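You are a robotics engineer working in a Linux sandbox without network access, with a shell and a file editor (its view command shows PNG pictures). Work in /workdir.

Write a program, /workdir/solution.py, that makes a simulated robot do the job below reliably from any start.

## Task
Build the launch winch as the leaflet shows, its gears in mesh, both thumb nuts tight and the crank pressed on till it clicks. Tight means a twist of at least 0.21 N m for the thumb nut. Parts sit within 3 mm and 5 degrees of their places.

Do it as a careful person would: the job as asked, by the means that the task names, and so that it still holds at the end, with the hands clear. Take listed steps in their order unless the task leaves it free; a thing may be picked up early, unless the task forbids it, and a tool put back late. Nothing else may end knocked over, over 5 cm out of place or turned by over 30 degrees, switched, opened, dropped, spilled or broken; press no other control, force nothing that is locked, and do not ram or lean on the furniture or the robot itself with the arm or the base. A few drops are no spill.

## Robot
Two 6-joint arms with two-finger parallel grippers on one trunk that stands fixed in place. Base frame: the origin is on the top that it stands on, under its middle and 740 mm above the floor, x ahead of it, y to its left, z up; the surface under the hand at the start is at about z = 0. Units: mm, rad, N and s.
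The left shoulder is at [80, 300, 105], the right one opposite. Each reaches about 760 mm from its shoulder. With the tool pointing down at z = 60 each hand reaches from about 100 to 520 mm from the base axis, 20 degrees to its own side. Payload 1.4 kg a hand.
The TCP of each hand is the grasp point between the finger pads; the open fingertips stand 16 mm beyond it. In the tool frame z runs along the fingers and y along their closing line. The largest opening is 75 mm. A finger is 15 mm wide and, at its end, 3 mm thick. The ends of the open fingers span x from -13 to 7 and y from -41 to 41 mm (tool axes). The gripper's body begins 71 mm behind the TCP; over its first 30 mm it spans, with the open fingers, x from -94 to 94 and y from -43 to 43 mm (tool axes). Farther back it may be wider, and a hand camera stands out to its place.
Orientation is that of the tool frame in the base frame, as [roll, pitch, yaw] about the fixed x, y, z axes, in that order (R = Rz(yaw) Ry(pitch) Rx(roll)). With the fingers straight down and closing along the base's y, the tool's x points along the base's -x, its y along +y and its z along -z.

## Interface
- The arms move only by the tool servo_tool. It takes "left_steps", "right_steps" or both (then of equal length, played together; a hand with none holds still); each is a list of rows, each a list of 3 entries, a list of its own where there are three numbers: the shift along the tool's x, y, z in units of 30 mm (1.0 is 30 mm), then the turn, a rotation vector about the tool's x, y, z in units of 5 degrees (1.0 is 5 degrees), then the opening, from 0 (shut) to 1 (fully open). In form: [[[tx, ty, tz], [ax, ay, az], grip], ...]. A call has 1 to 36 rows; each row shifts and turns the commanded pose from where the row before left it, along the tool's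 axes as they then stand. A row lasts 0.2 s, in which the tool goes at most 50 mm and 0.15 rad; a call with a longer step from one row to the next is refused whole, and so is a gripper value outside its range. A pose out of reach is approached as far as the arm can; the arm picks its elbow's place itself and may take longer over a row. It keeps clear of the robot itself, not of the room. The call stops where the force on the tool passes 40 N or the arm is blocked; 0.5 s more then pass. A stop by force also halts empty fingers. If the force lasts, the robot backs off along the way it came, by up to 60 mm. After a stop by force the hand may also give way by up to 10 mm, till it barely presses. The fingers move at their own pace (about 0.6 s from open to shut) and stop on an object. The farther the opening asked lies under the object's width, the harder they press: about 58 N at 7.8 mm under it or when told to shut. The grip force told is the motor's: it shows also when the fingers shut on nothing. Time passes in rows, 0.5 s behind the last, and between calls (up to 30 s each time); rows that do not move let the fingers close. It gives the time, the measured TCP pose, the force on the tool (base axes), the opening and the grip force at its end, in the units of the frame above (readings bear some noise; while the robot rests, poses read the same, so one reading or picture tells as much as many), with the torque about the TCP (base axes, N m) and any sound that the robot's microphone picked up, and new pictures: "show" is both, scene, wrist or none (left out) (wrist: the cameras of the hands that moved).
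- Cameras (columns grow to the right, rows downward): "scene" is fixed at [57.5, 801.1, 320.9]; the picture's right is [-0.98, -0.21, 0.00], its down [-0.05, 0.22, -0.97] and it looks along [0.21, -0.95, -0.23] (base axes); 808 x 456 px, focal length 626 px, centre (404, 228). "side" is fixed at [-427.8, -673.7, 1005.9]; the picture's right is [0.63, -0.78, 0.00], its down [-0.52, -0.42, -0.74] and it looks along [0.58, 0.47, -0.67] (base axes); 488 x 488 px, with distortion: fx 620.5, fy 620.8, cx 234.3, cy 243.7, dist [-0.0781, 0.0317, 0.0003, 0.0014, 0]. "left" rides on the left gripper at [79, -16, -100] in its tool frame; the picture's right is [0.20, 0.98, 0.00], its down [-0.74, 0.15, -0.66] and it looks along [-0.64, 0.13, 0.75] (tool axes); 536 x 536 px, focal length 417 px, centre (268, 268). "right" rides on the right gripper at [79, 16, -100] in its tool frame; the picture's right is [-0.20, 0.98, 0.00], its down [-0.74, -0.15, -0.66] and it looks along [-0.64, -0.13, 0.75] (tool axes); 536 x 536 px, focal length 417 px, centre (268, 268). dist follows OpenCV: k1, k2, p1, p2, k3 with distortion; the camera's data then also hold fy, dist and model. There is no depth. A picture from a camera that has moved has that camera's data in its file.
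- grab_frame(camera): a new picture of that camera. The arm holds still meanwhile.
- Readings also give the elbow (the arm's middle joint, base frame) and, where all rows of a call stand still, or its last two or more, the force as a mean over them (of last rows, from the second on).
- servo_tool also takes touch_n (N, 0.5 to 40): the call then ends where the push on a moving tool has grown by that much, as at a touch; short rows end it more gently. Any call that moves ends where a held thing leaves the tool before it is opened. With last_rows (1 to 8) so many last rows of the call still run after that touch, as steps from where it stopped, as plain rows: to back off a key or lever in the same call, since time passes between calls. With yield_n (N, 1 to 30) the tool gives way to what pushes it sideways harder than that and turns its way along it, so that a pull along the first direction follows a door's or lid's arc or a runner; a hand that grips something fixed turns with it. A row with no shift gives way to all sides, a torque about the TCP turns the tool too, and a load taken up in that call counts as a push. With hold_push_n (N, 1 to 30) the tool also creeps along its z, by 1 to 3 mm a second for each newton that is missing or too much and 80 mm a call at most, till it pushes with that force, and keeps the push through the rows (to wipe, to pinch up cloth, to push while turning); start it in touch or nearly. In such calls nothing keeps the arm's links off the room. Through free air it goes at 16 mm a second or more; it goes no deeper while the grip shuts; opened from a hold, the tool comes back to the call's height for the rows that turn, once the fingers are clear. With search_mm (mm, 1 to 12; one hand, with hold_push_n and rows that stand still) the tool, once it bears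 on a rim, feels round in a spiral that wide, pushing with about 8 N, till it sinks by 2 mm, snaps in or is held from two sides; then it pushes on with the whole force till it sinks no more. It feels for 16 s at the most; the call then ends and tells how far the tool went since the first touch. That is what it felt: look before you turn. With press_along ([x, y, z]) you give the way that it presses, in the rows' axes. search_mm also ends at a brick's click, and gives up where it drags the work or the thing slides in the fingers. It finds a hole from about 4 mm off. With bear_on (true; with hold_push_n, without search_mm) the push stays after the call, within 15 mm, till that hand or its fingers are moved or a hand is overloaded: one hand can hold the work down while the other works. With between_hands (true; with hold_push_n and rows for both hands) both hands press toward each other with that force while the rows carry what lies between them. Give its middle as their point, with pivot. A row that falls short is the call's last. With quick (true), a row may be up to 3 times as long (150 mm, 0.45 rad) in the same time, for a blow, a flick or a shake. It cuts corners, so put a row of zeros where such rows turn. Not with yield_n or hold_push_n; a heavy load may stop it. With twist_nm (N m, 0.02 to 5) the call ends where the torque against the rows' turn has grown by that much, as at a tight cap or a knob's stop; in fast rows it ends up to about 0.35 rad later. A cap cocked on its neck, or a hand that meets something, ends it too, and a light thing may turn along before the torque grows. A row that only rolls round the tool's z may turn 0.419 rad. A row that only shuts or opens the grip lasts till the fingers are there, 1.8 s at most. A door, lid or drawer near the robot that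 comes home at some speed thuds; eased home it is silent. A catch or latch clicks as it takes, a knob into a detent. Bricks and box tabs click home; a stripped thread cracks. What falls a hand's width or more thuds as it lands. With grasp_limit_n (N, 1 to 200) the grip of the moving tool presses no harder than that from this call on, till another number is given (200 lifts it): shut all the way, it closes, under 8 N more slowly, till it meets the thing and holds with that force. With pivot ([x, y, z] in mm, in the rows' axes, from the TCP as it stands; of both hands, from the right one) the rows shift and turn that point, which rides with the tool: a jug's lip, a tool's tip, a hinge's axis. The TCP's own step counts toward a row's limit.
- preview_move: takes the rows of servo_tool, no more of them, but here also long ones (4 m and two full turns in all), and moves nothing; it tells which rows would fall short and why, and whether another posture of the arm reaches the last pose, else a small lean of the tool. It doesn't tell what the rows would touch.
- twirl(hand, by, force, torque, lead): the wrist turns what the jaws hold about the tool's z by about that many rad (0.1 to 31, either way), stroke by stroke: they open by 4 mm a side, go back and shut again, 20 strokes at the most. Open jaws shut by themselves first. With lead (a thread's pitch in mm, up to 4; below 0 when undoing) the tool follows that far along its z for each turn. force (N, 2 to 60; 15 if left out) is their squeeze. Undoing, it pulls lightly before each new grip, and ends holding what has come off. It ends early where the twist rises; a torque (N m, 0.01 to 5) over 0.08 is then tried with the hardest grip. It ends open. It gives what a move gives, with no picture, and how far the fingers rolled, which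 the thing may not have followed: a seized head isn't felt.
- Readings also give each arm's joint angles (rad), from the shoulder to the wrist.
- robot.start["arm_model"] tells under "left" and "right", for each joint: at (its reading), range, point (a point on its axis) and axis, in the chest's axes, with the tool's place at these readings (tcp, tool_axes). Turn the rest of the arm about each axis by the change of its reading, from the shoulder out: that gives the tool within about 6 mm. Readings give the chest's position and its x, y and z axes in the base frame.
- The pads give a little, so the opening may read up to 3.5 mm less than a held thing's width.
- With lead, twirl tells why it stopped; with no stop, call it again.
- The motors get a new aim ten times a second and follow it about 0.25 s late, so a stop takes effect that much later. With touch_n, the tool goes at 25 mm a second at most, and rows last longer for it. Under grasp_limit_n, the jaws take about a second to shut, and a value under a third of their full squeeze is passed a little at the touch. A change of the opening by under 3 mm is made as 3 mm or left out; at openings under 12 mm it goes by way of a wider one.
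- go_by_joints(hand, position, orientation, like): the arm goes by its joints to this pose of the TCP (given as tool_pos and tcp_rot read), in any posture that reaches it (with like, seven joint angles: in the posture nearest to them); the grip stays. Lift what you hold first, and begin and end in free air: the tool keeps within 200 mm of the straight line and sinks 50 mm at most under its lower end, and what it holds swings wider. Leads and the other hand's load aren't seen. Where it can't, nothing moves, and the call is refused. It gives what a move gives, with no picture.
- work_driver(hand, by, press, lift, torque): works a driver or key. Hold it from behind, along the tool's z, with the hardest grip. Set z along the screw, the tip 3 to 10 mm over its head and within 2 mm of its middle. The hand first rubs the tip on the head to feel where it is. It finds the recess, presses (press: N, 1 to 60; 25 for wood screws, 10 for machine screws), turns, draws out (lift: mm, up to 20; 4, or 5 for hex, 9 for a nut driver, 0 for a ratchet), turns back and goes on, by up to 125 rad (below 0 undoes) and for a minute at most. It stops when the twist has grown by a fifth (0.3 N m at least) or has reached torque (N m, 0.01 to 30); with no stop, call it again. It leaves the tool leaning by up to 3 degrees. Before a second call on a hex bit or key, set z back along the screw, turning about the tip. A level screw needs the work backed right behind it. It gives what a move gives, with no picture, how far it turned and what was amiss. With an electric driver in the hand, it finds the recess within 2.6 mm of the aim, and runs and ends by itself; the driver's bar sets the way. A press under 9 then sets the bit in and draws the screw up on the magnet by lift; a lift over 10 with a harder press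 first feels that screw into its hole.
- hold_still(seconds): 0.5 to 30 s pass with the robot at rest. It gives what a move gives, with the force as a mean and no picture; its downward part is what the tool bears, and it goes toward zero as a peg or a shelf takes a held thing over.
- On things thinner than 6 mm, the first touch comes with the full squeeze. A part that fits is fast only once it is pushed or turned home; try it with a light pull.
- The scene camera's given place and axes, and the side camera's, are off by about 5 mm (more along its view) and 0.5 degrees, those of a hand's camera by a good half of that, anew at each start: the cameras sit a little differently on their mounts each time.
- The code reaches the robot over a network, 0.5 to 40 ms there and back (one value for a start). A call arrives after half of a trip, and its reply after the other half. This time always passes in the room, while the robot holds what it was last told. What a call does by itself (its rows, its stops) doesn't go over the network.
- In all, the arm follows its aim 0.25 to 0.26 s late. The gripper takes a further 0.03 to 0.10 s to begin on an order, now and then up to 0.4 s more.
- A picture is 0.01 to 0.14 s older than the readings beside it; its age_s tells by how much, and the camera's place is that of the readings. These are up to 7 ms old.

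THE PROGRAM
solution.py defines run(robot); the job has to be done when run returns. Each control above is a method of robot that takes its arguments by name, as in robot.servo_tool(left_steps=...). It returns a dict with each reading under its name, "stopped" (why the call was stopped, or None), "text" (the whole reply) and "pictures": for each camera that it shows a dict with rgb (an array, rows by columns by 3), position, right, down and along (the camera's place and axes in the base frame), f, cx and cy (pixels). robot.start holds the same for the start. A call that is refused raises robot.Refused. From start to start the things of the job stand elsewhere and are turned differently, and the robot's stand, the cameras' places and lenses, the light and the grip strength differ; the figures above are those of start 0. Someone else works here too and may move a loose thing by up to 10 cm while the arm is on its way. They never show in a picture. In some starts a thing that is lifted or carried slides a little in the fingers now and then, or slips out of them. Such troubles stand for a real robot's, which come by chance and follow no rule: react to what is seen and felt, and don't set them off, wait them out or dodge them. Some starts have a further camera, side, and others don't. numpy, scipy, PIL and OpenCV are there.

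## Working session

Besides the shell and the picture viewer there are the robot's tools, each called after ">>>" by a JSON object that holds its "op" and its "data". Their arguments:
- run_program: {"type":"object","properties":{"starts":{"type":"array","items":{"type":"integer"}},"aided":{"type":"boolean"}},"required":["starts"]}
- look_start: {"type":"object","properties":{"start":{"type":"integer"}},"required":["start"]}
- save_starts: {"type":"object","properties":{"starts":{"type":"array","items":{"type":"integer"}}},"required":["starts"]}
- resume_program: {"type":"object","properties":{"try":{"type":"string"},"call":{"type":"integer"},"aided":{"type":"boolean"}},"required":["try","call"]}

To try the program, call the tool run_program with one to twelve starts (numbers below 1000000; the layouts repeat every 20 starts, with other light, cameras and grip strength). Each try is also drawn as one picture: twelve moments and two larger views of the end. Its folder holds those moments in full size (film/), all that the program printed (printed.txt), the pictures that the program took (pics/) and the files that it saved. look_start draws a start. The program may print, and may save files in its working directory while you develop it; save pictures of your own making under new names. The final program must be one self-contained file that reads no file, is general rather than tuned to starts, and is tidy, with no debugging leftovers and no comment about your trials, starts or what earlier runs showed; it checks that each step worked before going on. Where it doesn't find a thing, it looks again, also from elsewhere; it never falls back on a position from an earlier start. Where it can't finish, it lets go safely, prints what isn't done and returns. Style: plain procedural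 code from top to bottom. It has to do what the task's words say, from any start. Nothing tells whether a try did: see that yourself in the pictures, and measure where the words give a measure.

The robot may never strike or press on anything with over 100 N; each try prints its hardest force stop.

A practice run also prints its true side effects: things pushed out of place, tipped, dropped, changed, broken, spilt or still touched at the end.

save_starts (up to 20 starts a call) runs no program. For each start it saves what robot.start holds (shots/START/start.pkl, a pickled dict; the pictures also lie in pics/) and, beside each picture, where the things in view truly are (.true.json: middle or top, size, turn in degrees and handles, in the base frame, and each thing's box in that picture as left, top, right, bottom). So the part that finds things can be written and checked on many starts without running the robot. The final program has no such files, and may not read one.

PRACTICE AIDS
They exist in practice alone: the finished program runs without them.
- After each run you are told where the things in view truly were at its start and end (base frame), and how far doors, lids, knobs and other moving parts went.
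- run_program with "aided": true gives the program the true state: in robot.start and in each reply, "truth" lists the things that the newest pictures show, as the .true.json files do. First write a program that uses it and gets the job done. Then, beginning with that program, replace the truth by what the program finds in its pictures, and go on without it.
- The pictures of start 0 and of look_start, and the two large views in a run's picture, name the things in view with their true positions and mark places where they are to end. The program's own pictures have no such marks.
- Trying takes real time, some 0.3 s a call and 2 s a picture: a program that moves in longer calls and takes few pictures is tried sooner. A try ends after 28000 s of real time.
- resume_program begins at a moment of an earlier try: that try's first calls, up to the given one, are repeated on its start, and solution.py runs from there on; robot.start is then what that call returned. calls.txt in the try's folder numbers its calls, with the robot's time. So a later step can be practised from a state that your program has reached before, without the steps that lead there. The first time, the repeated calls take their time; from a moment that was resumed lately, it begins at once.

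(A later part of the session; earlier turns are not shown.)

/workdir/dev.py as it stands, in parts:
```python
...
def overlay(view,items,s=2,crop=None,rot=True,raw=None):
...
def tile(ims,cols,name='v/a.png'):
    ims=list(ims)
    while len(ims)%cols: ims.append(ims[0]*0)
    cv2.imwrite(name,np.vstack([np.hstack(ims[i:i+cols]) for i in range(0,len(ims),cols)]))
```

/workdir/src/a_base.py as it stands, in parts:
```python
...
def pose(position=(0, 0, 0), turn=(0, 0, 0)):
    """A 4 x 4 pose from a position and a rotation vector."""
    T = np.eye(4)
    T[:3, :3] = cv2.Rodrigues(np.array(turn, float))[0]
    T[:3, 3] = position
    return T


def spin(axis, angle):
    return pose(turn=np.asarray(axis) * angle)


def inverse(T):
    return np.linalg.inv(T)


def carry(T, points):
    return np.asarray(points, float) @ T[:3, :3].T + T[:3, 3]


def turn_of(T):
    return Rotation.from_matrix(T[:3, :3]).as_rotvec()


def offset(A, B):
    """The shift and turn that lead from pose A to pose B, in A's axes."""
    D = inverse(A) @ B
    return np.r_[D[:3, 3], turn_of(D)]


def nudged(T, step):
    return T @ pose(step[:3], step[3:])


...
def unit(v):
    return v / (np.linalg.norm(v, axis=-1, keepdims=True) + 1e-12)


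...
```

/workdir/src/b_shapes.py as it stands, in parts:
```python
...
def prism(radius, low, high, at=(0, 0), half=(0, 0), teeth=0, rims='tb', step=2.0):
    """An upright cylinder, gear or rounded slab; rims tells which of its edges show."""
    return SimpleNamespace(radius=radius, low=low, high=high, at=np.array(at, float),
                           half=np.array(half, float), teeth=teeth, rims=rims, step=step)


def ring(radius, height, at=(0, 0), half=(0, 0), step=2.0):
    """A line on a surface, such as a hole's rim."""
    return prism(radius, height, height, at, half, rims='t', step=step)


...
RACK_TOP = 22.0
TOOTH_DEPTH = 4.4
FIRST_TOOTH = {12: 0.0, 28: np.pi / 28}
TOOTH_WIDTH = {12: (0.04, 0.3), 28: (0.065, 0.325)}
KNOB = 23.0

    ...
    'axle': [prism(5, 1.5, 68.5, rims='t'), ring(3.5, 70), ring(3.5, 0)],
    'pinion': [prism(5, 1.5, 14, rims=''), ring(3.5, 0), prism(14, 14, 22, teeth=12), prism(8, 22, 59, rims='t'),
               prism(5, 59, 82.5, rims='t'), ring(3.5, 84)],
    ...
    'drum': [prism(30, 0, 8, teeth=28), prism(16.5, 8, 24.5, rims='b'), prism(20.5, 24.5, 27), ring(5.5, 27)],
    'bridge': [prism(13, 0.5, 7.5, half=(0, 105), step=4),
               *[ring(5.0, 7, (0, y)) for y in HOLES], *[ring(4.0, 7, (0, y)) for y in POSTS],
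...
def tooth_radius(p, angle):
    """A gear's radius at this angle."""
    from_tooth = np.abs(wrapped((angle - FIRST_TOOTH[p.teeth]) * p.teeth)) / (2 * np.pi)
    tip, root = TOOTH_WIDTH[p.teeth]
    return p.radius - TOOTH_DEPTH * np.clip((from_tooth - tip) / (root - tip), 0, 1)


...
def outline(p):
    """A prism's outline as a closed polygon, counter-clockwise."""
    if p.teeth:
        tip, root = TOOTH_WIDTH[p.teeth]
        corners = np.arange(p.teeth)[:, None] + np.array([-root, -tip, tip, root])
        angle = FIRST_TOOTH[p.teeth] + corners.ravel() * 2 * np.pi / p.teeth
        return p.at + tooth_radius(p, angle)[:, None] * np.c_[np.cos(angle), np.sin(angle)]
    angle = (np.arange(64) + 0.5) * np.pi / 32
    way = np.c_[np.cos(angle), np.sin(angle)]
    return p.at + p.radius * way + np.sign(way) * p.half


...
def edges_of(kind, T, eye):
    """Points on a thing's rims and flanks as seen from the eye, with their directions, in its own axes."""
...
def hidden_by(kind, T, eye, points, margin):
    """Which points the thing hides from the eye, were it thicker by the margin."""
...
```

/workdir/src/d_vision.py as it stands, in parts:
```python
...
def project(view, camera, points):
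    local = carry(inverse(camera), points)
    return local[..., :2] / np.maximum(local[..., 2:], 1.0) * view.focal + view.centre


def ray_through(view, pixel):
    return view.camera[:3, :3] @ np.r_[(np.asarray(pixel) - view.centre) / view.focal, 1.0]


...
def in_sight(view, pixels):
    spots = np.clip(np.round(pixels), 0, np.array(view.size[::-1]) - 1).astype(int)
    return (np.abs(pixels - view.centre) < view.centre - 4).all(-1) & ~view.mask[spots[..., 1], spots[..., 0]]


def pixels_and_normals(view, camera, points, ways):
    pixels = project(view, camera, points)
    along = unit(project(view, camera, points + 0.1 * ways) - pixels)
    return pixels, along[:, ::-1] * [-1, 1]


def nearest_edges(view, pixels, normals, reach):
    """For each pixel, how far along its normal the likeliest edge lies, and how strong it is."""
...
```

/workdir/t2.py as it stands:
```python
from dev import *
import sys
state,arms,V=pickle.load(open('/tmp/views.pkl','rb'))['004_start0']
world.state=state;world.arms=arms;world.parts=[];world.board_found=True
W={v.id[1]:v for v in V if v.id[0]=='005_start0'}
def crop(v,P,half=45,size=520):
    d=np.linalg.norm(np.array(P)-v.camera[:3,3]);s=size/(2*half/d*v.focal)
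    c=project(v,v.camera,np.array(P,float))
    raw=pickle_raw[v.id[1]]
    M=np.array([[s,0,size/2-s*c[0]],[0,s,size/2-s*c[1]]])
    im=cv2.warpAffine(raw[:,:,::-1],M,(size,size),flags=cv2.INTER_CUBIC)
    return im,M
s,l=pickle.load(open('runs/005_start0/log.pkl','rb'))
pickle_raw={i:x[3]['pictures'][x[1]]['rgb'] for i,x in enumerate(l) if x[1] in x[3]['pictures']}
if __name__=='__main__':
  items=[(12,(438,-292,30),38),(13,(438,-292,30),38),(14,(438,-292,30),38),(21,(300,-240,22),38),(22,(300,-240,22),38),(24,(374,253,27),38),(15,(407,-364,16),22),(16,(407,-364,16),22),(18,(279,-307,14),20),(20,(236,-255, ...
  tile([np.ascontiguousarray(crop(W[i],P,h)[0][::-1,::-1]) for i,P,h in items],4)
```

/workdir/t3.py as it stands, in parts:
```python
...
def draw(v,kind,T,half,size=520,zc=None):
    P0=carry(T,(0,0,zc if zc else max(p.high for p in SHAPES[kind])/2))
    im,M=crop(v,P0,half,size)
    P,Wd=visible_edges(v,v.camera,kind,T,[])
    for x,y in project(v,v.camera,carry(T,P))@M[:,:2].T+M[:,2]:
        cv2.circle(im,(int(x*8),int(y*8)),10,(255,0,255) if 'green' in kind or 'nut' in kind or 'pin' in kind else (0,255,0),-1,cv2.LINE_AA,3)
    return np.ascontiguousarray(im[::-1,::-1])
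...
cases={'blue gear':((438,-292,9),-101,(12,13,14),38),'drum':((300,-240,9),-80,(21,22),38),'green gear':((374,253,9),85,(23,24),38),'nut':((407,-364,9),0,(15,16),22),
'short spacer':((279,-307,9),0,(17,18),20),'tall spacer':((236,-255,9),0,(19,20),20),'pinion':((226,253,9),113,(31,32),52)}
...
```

View /workdir/v/a.png

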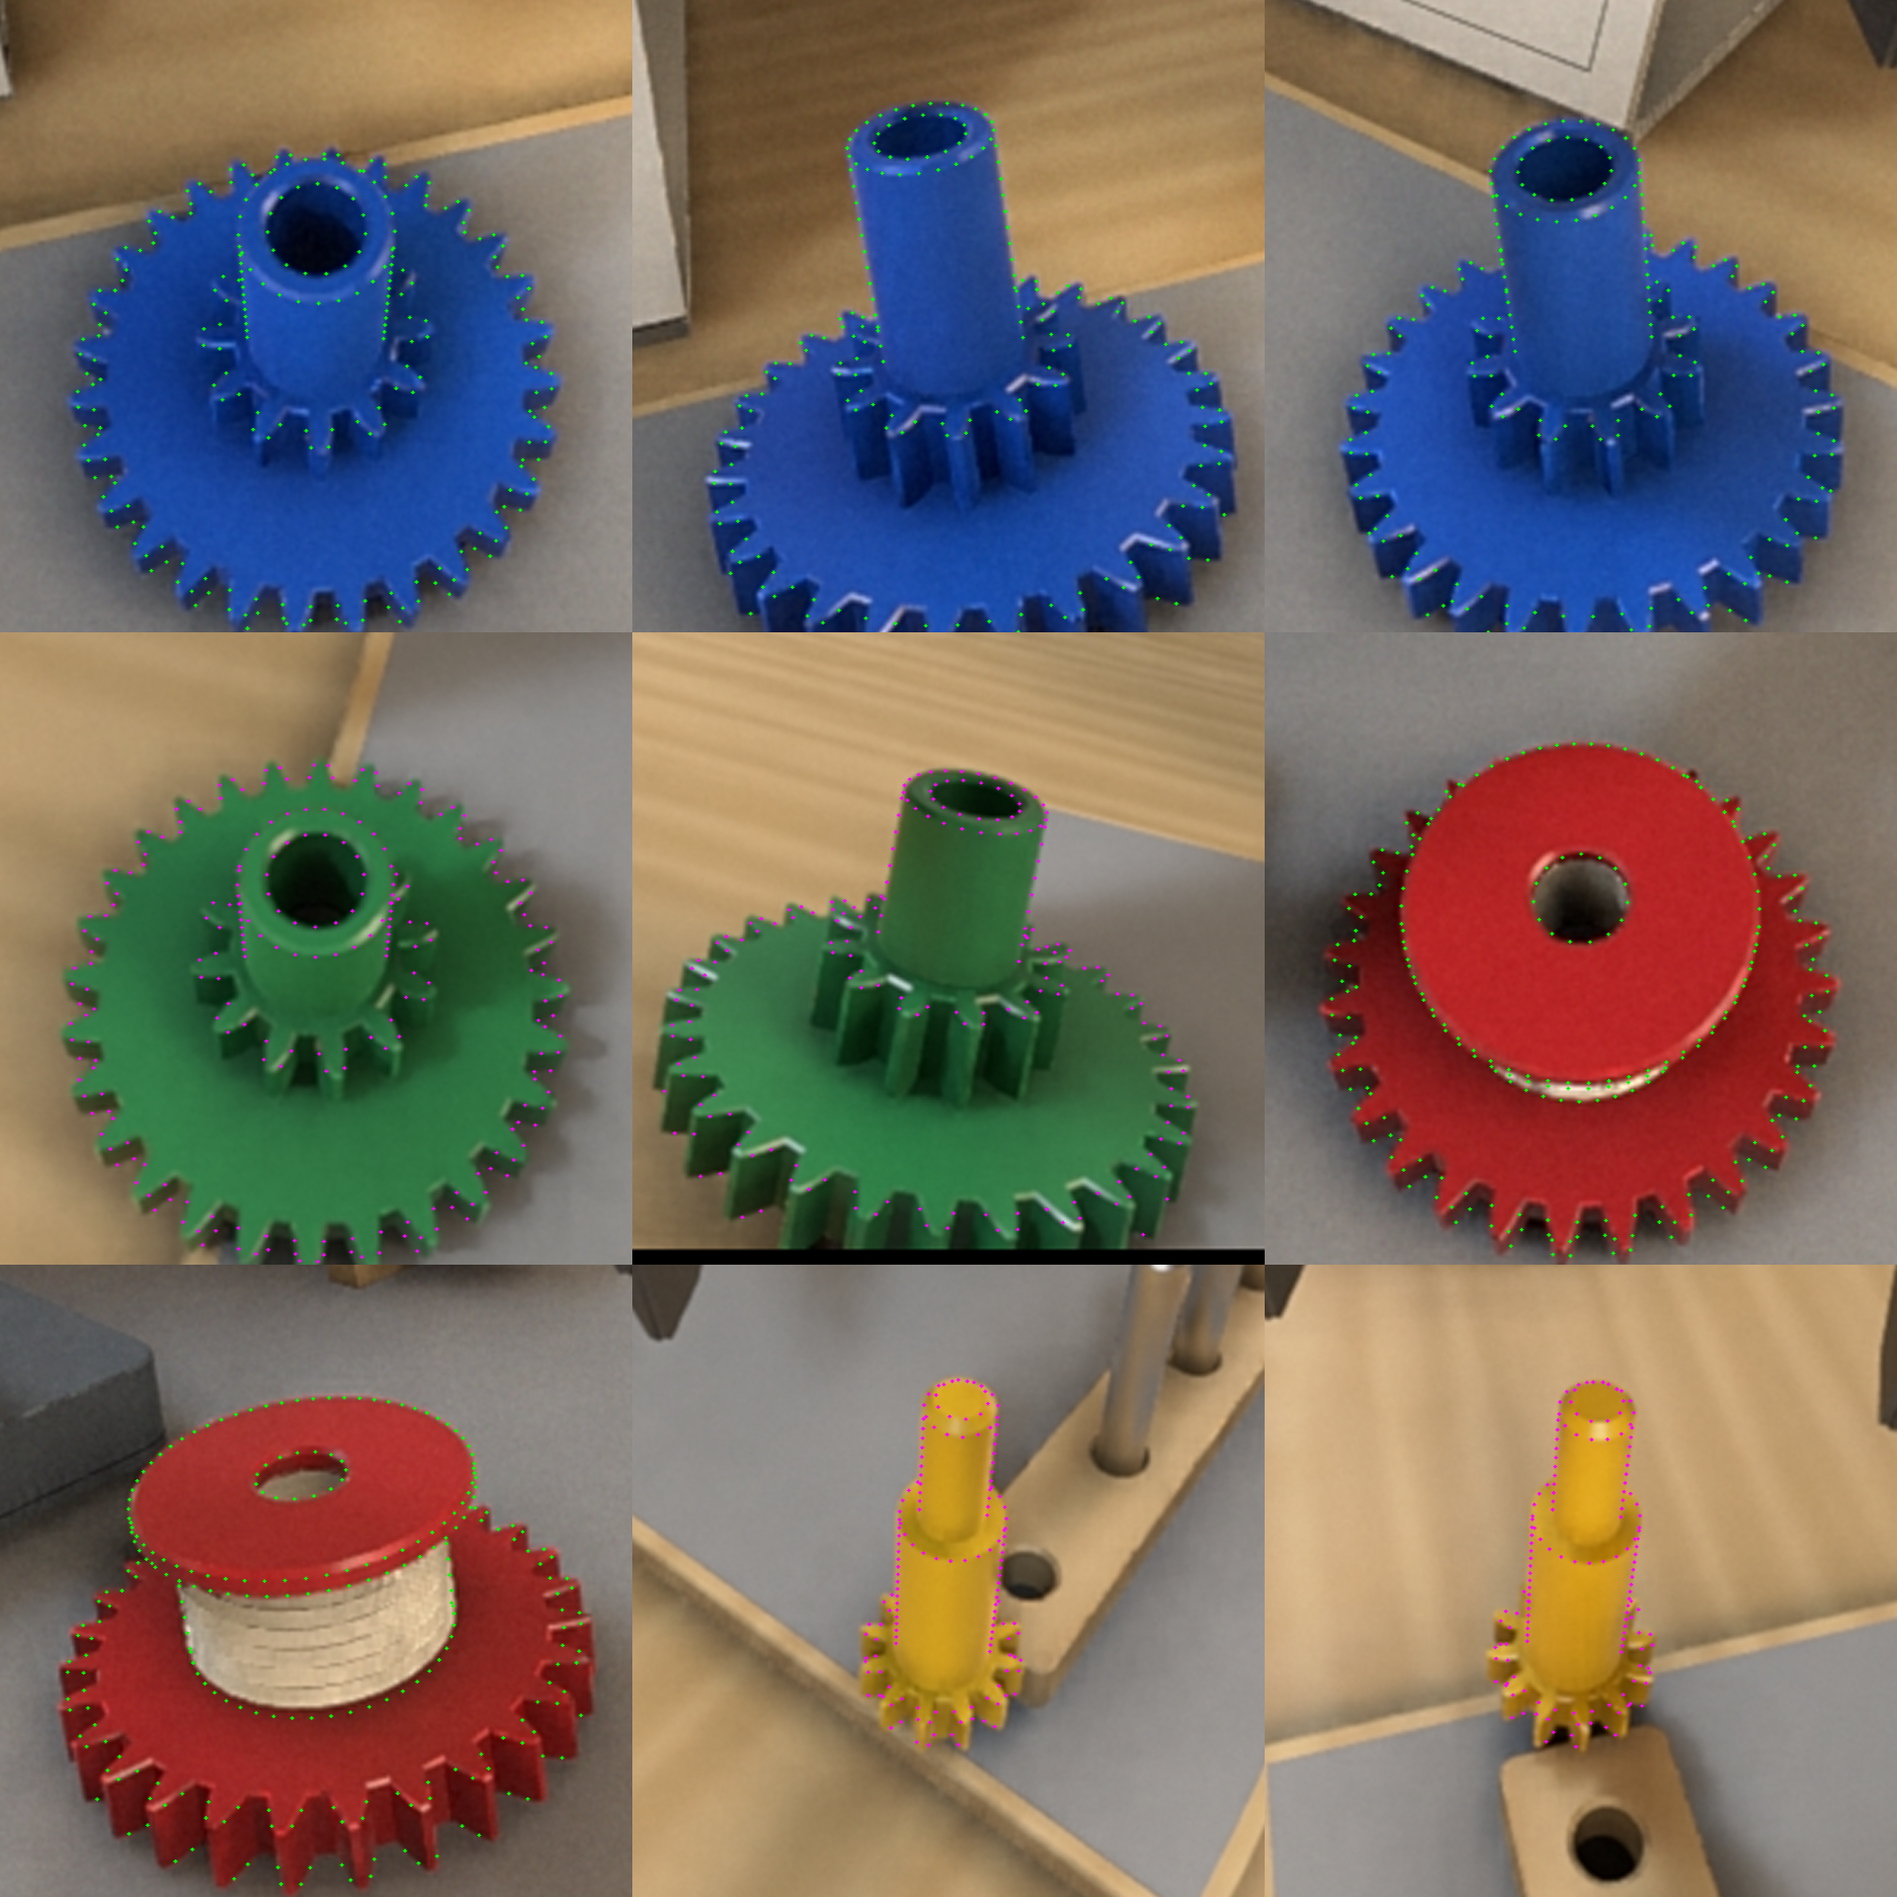

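```bash
cd /workdir && export OMP_NUM_THREADS=1 && python3 - <<'E'
s=open('src/b_shapes.py').read()
a=s.index("    'pinion': [");b=s.index("    'bridge': [")
s=s[:a]+'''    'pinion': [prism(5, 1.5, 14.8, rims=''), ring(3.5, 0), prism(14.1, 14.8, 22.3, teeth=12),
               prism(7.9, 22.3, 58.8, rims='t'), prism(5, 58.8, 82.3, rims='t'), ring(3.5, 84)],
    'short spacer': [prism(9, 0.4, 8.6), ring(5.4, 8.8)],
    'tall spacer': [prism(9, 0.4, 17.6), ring(5.4, 17.8)],
    'blue gear': [WHEEL, SMALL_WHEEL, prism(8, 17.2, 44.5, rims='t'), ring(5.05, 44.6)],
    'green gear': [WHEEL, SMALL_WHEEL, prism(8, 17.2, 35.5, rims='t'), ring(5.05, 35.6)],
    'drum': [WHEEL, prism(15.1, 7.6, 24.7, rims='b'), prism(19.1, 24.7, 26.5), ring(5.05, 26.7)],
'''+s[b:]
s=s.replace("TOOTH_DEPTH = 4.4","TOOTH_DEPTH = 4.05").replace("TOOTH_WIDTH = {12: (0.04, 0.3), 28: (0.065, 0.325)}\n","TOOTH_TIP, TOOTH_ROOT = 0.093, 0.334\nWHEEL, SMALL_WHEEL = prism(30, 0.8, 7.6, teeth=28), prism(14.1, 7.6, 17.2, teeth=12, rims='t')\n")
s=s.replace("    tip, root = TOOTH_WIDTH[p.teeth]\n    return p.radius - TOOTH_DEPTH * np.clip((from_tooth - tip) / (root - tip), 0, 1)","    return p.radius - TOOTH_DEPTH * np.clip((from_tooth - TOOTH_TIP) / (TOOTH_ROOT - TOOTH_TIP), 0, 1)")
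s=s.replace("        tip, root = TOOTH_WIDTH[p.teeth]\n","").replace("[-root, -tip, tip, root]","[-TOOTH_ROOT, -TOOTH_TIP, TOOTH_TIP, TOOTH_ROOT]")
open('src/b_shapes.py','w').write(s)
E
cat > t5.py <<'E'
from t2 import *
items=[(25,(430,119,19),30),(26,(430,119,19),30),(27,(430,119,19),30),(28,(430,119,19),30),(29,(430,119,19),30),(30,(430,119,19),30),(25,(435,145,15),20),(27,(435,145,15),20),(29,(435,145,15),20),(33,(225,160,30),70),(34,(225,160,30),70),(35,(225,160,30),70)]
tile([np.ascontiguousarray(crop(W[i],P,h)[0][::-1,::-1]) for i,P,h in items],4)
E
python3 t5.py
```

```text
(no output)
```

View /workdir/v/a.png

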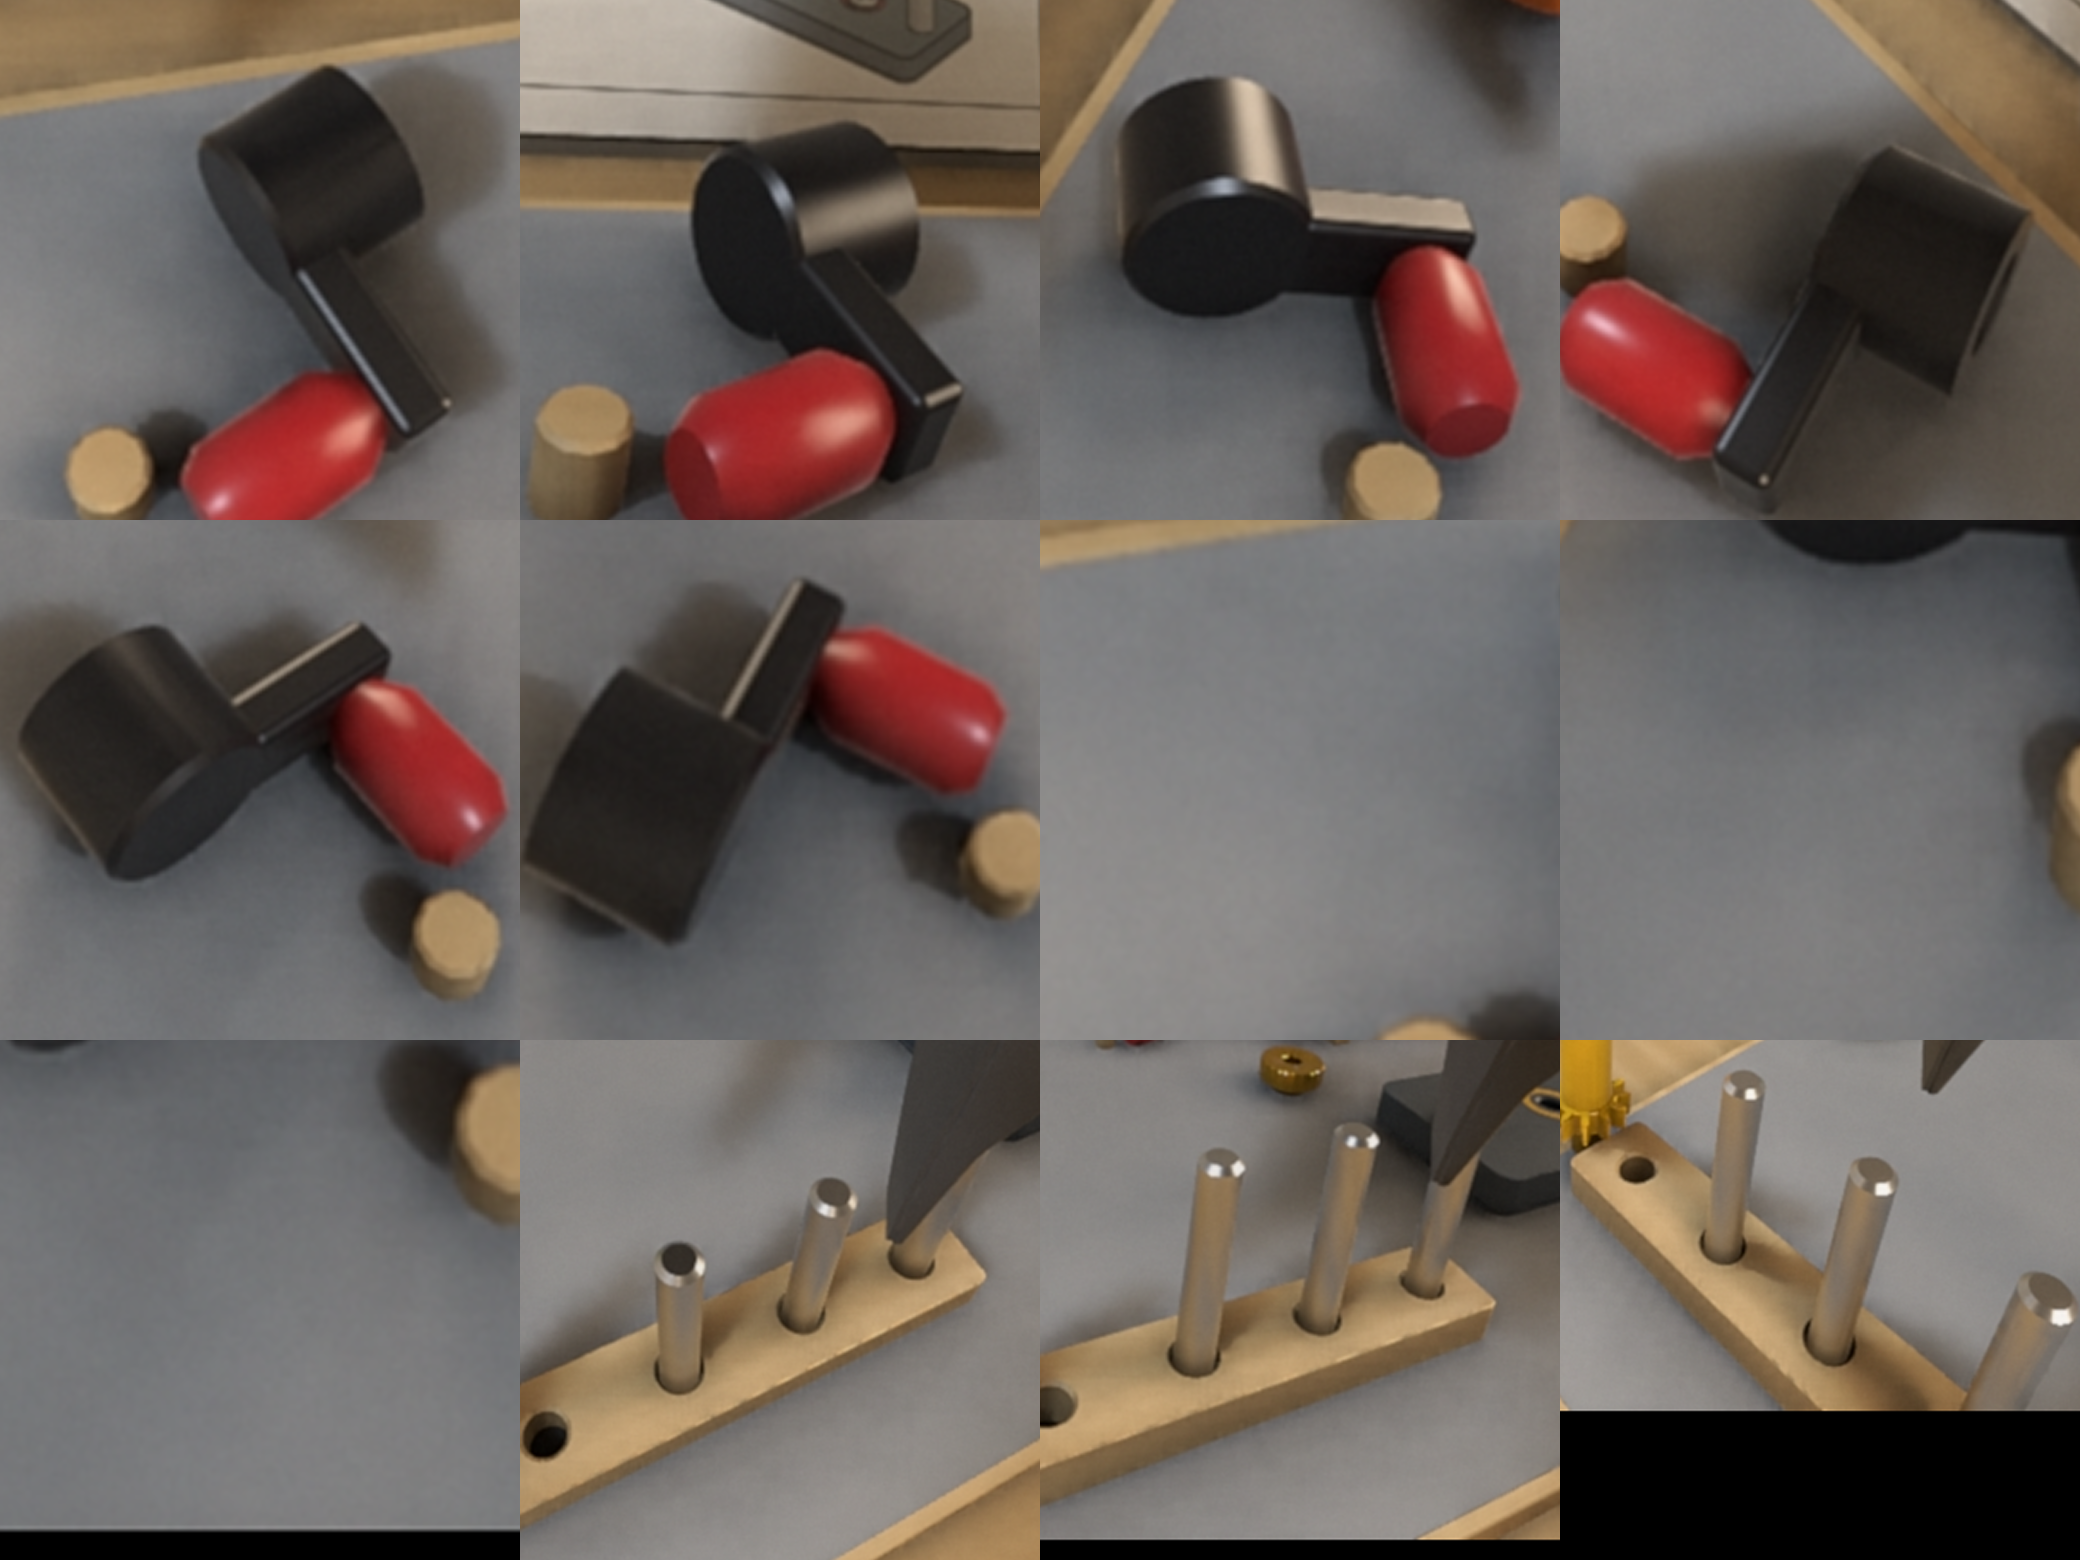

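```bash
cd /workdir && export OMP_NUM_THREADS=1 && cat > t6.py <<'E'
from t3 import *
import dev
def bundle(setp,p0,sd,things,views,reaches,cam_sd=(2,2,2,.4*DEG,.4*DEG,.4*DEG)):
    # things: [(kind,T,sd6)]
    p=np.array(p0,float);n=len(p);Ts=[t[1] for t in things];T0=list(Ts);C=[v.camera for v in views];C0=list(C);m=len(things)
    N=n+6*m+6*len(views)
    for reach in reaches:
        setp(p);rows=[];gaps=[];tr=[];fo={}
        for j,v in enumerate(views):
          cam=C[j];eye=cam[:3,3]
          for k,(kind,_,_) in enumerate(things):
            T=Ts[k]
            if kind!='board' and np.linalg.norm(T[:3,3]-eye)>330:continue
            P,Wd=edges_of(kind,T,eye);keep=in_sight(v,project(v,cam,carry(T,P)))
            if keep.sum()<5:continue
            for k2 in range(m):
                if keep.any(): keep[keep]=~hidden_by(things[k2][0],Ts[k2],eye,carry(T,P[keep]),-.15 if k2==k else .7)
            if keep.sum()<5:continue
            px,nn=pixels_and_normals(v,inverse(T)@cam,P[keep],Wd[keep]);g,st=nearest_edges(v,px,nn,reach)
            J=np.zeros((len(g),N))
            for i in range(n):
                if kind not in owner[i]:continue
                for h in(1e-4,-1e-4):
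                    q=p.copy();q[i]+=h;setp(q);P2=edges_of(kind,T,eye)[0]
                    if P2.shape==P.shape and np.abs(P2-P).max()<.02:
                        J[:,i]=((project(v,cam,carry(T,P2[keep]))-px)*nn).sum(1)/h;break
            setp(p)
            for i in range(6):
                e=np.eye(6)[i]*1e-4
                J[:,n+6*k+i]=((project(v,cam,carry(nudged(T,e),P[keep]))-px)*nn).sum(1)/1e-4
                J[:,n+6*m+6*j+i]=((project(v,nudged(cam,e),carry(T,P[keep]))-px)*nn).sum(1)/1e-4
            rows.append(J);gaps.append(g);tr.append(np.clip((st-.15)/.7,0,1));fo.setdefault(kind,[]).append(np.mean((abs(g)<1)&(st>.25)))
        J=np.vstack(rows);g=np.concatenate(gaps);tr=np.concatenate(tr)
        B=np.diag(1/np.concatenate([sd]+[t[2] for t in things]+[cam_sd]*len(views))**2);home=np.concatenate([np.array(p0)-p]+[offset(a,b) for a,b in zip(Ts+C,T0+C0)])
        x=np.zeros(N)
        for sc in(reach,reach/2,reach/3):
            w=tr/(1+((g-J@x)/sc)**2)**2;x=np.linalg.solve(B+J.T@(J*w[:,None]),J.T@(w*g)+B@home)
        p=p+x[:n];Ts=[nudged(T,x[n+6*k:n+6*k+6]) for k,T in enumerate(Ts)];C=[nudged(T,x[n+6*m+6*k:n+6*m+6*k+6]) for k,T in enumerate(C)]
    setp(p);return p,Ts,C,{k:round(float(np.mean(f)),2) for k,f in fo.items()}
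# peg by triangulation
def tri(obs):
    A=np.zeros((3,3));b=np.zeros(3)
    for i,(x,y),P,h in obs:
        M=crop(W[i],P,h)[1];px=np.linalg.solve(M[:,:2],np.array([519-x,519-y])-M[:,2]);d=unit(ray_through(W[i],px));Q=np.eye(3)-np.outer(d,d);A+=Q;b+=Q@W[i].camera[:3,3]
    return np.linalg.solve(A,b)
P=(430,119,19)
peg=tri([(25,(109,465),P,30),(26,(65,413),P,30),(27,(353,482),P,30),(29,(456,413),P,30)]);print('peg',peg)
kt=tri([(26,(172,478),P,30),(27,(432,428),P,30)]);ht=tri([(26,(222,240),P,30),(27,(173,255),P,30),(29,(185,288),P,30)]);print('knob top',kt,'hub top',ht)
D=dict(mx0=(-112,2,'b'),mx1=(182,2,'b'),my0=(-317,3,'b'),my1=(317,3,'b'),mz=(9,.5,'b'),rx=(-60,1,'b'),ry=(232,2,'b'),rhx=(12,2,'b'),rhy=(70,2,'b'),rr=(2,1,'b'),rz=(22,1,'b'),rh=(5.6,.5,'b'),
 px=(peg[0]-285,2,'b'),py=(peg[1]+60,2,'b'),pz=(peg[2],2,'b'),pr=(4.6,.5,'b'),pl=(26.7,.5,'b'),ph=(27,.5,'b'),post=(73,.5,'b'),plx=(36,.5,'b'),ply=(120,.5,'b'),plr=(8,1,'b'),hz=(26,.5,'b'),hr=(5,.3,'b'),stud=(3.9,.3,'b'),
 ar=(5,.2,'a'),at=(68.5,.5,'a'),atr=(3.5,.5,'a'),
 nc=(9,1,'n'),nlo=(4.5,1,'n'),nhi=(13.5,.5,'n'),nr=(13.8,.3,'n'),nh=(4,.5,'n'),nhz=(13.5,.5,'n'),
 cr=(11,.3,'c'),clo=(.5,.5,'c'),chi=(17.5,1,'c'),alo=(12,1,'c'),ahi=(17.6,1,'c'),aend=(29,2,'c'),aw=(5.5,1,'c'),kn=(23,1,'c'),kr=(6.8,.5,'c'),k0=(22,1,'c'),k1=(35,1,'c'),kt=(4.2,.5,'c'),ktz=(39,.5,'c'))
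owner=[{'b':['board'],'a':['axle'],'n':['nut'],'c':['crank']}[v[2]] for v in D.values()]
def setp(p):
    d=SimpleNamespace(**dict(zip(D,p)))
    SHAPES['board']=[prism(1, 0, 8.5, BOARD_MIDDLE, BOARD_HALF - 1, rims=''),
      ring(.01,d.mz,((d.mx0+d.mx1)/2,(d.my0+d.my1)/2),((d.mx1-d.mx0)/2,(d.my1-d.my0)/2),step=10),
      prism(d.plr, BOARD_TOP, d.pl, half=(d.plx-d.plr, d.ply-d.plr), rims='t', step=5),
      ring(12.2, d.ph, (0, HOLES[0])), ring(8.7, d.ph, (0, HOLES[0])),ring(12.9, d.ph, (0, HOLES[3])), ring(10.0, d.ph, (0, HOLES[3])),
      *[ring(d.hr, d.hz, (0, y), step=3) for y in HOLES],
      *[prism(8, PLATE_TOP, d.post, (0, y), rims='t', step=3) for y in POSTS],
      *[prism(d.stud, POST_TOP, STUD_TOP - 1, (0, y), rims='') for y in POSTS],
      prism(d.rr,BOARD_TOP,d.rz,(d.rx,d.ry),(d.rhx-d.rr,d.rhy-d.rr),rims='t',step=5),
      *[ring(d.rh,d.rz-.2,(-60,y),step=3) for y in(178,214,250,286)],
      *[prism(0.5, BOARD_TOP, 19, (123, y), (19.5, 4.5), rims='') for y in (85, -85)],
      prism(d.pr,BOARD_TOP,d.pz,(d.px,d.py),rims='t')]
    SHAPES['axle']=[prism(d.ar,1.5,d.at,rims='t'),ring(d.atr,70)]
    SHAPES['nut']=[prism(d.nc,0,d.nlo,rims='b'),prism(d.nr,d.nlo,d.nhi),ring(d.nh,d.nhz)]
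    SHAPES['crank']=[prism(d.cr,d.clo,d.chi),ring(5.3,0),prism(.5,d.alo,d.ahi,((9+d.aend)/2,0),((d.aend-9)/2-.5,d.aw-.5)),prism(d.kr,d.k0,d.k1,(d.kn,0),rims=''),ring(d.kt,d.ktz,(d.kn,0))]
p0=[v[0] for v in D.values()];setp(p0)
S=np.array([.3,.3,.3,.1*DEG,.1*DEG,.4*DEG])
things=[('board',pose((285,-60,0)),S*.01),('bridge',pose((408,-60,19)),S)]+[(k,pose(c[0],Z*c[1]*DEG),S) for k,c in cases.items()]+[('axle',pose((225,y,9)),S) for y in(118,154,190)]+[('nut',pose((355,77,9)),S)]
# crank init
zax=None
best=None
from scipy.optimize import least_squares as lsq
def res(x):
    T=pose(x[:3],x[3:]);return np.r_[carry(T,(23,0,39))-kt,carry(T,(0,0,18))-ht,T[2,2]*30]
for a in range(8):
    r=lsq(res,np.r_[ht,turn_of(spin(Z,a*.8)@spin(X,1.57))]);r2=lsq(res,np.r_[ht,turn_of(spin(Z,a*.8)@spin(X,-1.57))])
    for q in(r,r2):
        if best is None or q.cost<best.cost:best=q
Tc=pose(best.x[:3],best.x[3:]);print(best.cost,Tc)
things.append(('crank',Tc,np.array([3,3,3,.1,.1,.1])))
views=[v for v in V if v.tag!='finger' and v.tag!='other'];print(len(views))
views=[v for v in views if v.id[0]=='005_start0']+[v for v in views if v.id[0]!='005_start0'][::2]
p,Ts,C,fo=bundle(setp,p0,np.array([v[1] for v in D.values()]),things,views,(10,8,7,6,5,4,4,3,3,3,2,2))
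print({k:round(x,2) for k,x in zip(D,p.tolist())},fo)
for (k,T0,_),T in zip(things,Ts):print(k,T[:3,3]-T0[:3,3],offset(T0,T)[3:]/DEG)
print(Ts[-1])
for v,c in zip(views,C):
    if v.id[0]=='005_start0':print(v.id[1],carry(c,[0,0,170])-carry(v.camera,[0,0,170]),offset(v.camera,c)[3:]/DEG)
    v.camera=c
tile([draw(W[i],'crank',Ts[-1],36) for i in range(25,31)]+[draw(W[i],'nut',Ts[5],22) for i in(15,16)],4)
it=[(k,T) for (k,_,_),T in zip(things,Ts)]
tile([overlay(W[i],it,s=1.5) for i in(12,16,23,26,32,34)],3,'v/b.png')
E
time python3 t6.py
```

```text
peg [413.71 139.03  13.31]
knob top [407.66 130.07  11.97] hub top [438.98 119.95  16.48]
1.0800681640189866 [[ -0.89  -0.17  -0.42 445.6 ]
 [ -0.41  -0.08   0.91 103.94]
 [ -0.18   0.98   0.    16.34]
 [  0.     0.     0.     1.  ]]
98
{'mx0': -111.06, 'mx1': 184.16, 'my0': -320.1, 'my1': 320.06, 'mz': 8.07, 'rx': -60.08, 'ry': 232.01, 'rhx': 14.06, 'rhy': 70.14, 'rr': 2.95, 'rz': 21.42, 'rh': 5.68, 'px': 129.94, 'py': 199.92, 'pz': 17.11, 'pr': 4.36, 'pl': 26.33, 'ph': 26.94, 'post': 72.9, 'plx': 35.97, 'ply': 120.08, 'plr': 8.29, 'hz': 25.98, 'hr': 4.78, 'stud': 3.91, 'ar': 4.99, 'at': 68.3, 'atr': 3.52, 'nc': 7.59, 'nlo': 5.13, 'nhi': 13.45, 'nr': 13.44, 'nh': 3.95, 'nhz': 13.16, 'cr': 10.53, 'clo': 0.18, 'chi': 17.79, 'alo': 12.41, 'ahi': 17.62, 'aend': 29.5, 'aw': 5.63, 'kn': 23.44, 'kr': 6.36, 'k0': 22.0, 'k1': 35.0, 'kt': 4.42, 'ktz': 39.07} {'board': 0.9, 'blue gear': 0.92, 'nut': 0.87, 'drum': 0.87, 'short spacer': 0.93, 'tall spacer': 0.91, 'bridge': 0.81, 'green gear': 0.74, 'crank': 0.75, 'pinion': 0.85, 'axle': 0.83}
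board [ 0. -0. -0.] [-0.  0. -0.]
bridge [ 0.03 -0.06 -0.71] [ 0.04  0.08 -0.  ]
blue gear [-0.02  0.03 -0.12] [-0.05 -0.1  -0.3 ]
drum [ 0.13  0.05 -0.22] [-0.11  0.07  0.14]
green gear [-0.06  0.28  0.05] [-0.   -0.03 -0.46]
nut [ 0.01 -0.15  0.26] [-0.02 -0.01  0.01]
short spacer [-0.   -0.19 -0.17] [-0.01 -0.01 -0.03]
tall spacer [-0.02 -0.01 -0.21] [ 0.01 -0.02 -0.02]
pinion [-0.05  0.18  0.32] [ 0.01 -0.02 -0.27]
axle [-0.05 -0.02  0.14] [0.02 0.04 0.  ]
axle [-0.1   0.01  0.21] [0.01 0.01 0.  ]
axle [-0.05  0.04  0.17] [-0.    0.02  0.  ]
nut [ 0.05  0.06 -0.09] [-0.02  0.04 -0.  ]
crank [0.53 0.99 4.77] [ 1.02 -0.06 -1.45]
[[ -0.89  -0.2   -0.42 446.13]
 [ -0.41  -0.07   0.91 104.93]
 [ -0.21   0.98  -0.02  21.11]
 [  0.     0.     0.     1.  ]]
12 [ 0.39 -1.54  2.1 ] [-0.05  0.05  0.25]
13 [ 0.38 -0.36  3.39] [-0.39  0.19  0.38]
14 [-0.74 -1.3   2.75] [-0.21  0.03  0.03]
15 [0.29 1.38 2.61] [-0.07  0.34  0.31]
16 [ 0.59 -1.22  3.04] [-0.09 -0.17  0.26]
17 [ 0.13 -0.5   0.65] [0.16 0.39 0.66]
18 [-0.23 -0.53 -0.17] [0.73 0.27 0.59]
19 [-0.43 -0.84  0.32] [ 0.02 -0.43 -0.06]
20 [0.3  0.87 0.27] [0.45 0.37 0.48]
21 [-0.69 -0.98  1.09] [ 0.07 -0.19  0.12]
22 [-0.44 -1.42  1.  ] [-0.02 -0.1  -0.26]
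23 [-1.03  0.89  1.44] [-0.03 -0.19  0.51]
24 [-1.05 -0.92 -0.1 ] [ 0.1  -0.06 -0.13]
25 [3.07 1.8  3.85] [-0.51  0.15 -0.41]
26 [ 2.23 -0.62  4.05] [-0.49 -0.22  0.11]
27 [0.31 0.55 2.26] [0.01 0.13 0.21]
28 [2.79 0.28 3.24] [-0.   -0.45 -0.67]
29 [1.18 0.32 1.5 ] [-0.07  0.29 -0.1 ]
30 [-0.01 -0.09  0.06] [0.1  0.07 0.01]
31 [1.45 1.23 1.85] [-0.29  0.25 -0.01]
32 [ 1.64 -1.09  2.38] [ 0.46 -0.48 -0.41]
33 [1.57 0.91 1.37] [-0.36  0.35 -0.32]
34 [-0.02  0.87  0.34] [-0.03 -0.08  0.19]
35 [ 0.48 -0.29  0.68] [-0.06 -0.24 -0.3 ]
real	1m0.761s
user	0m57.976s
sys	0m2.710s
```

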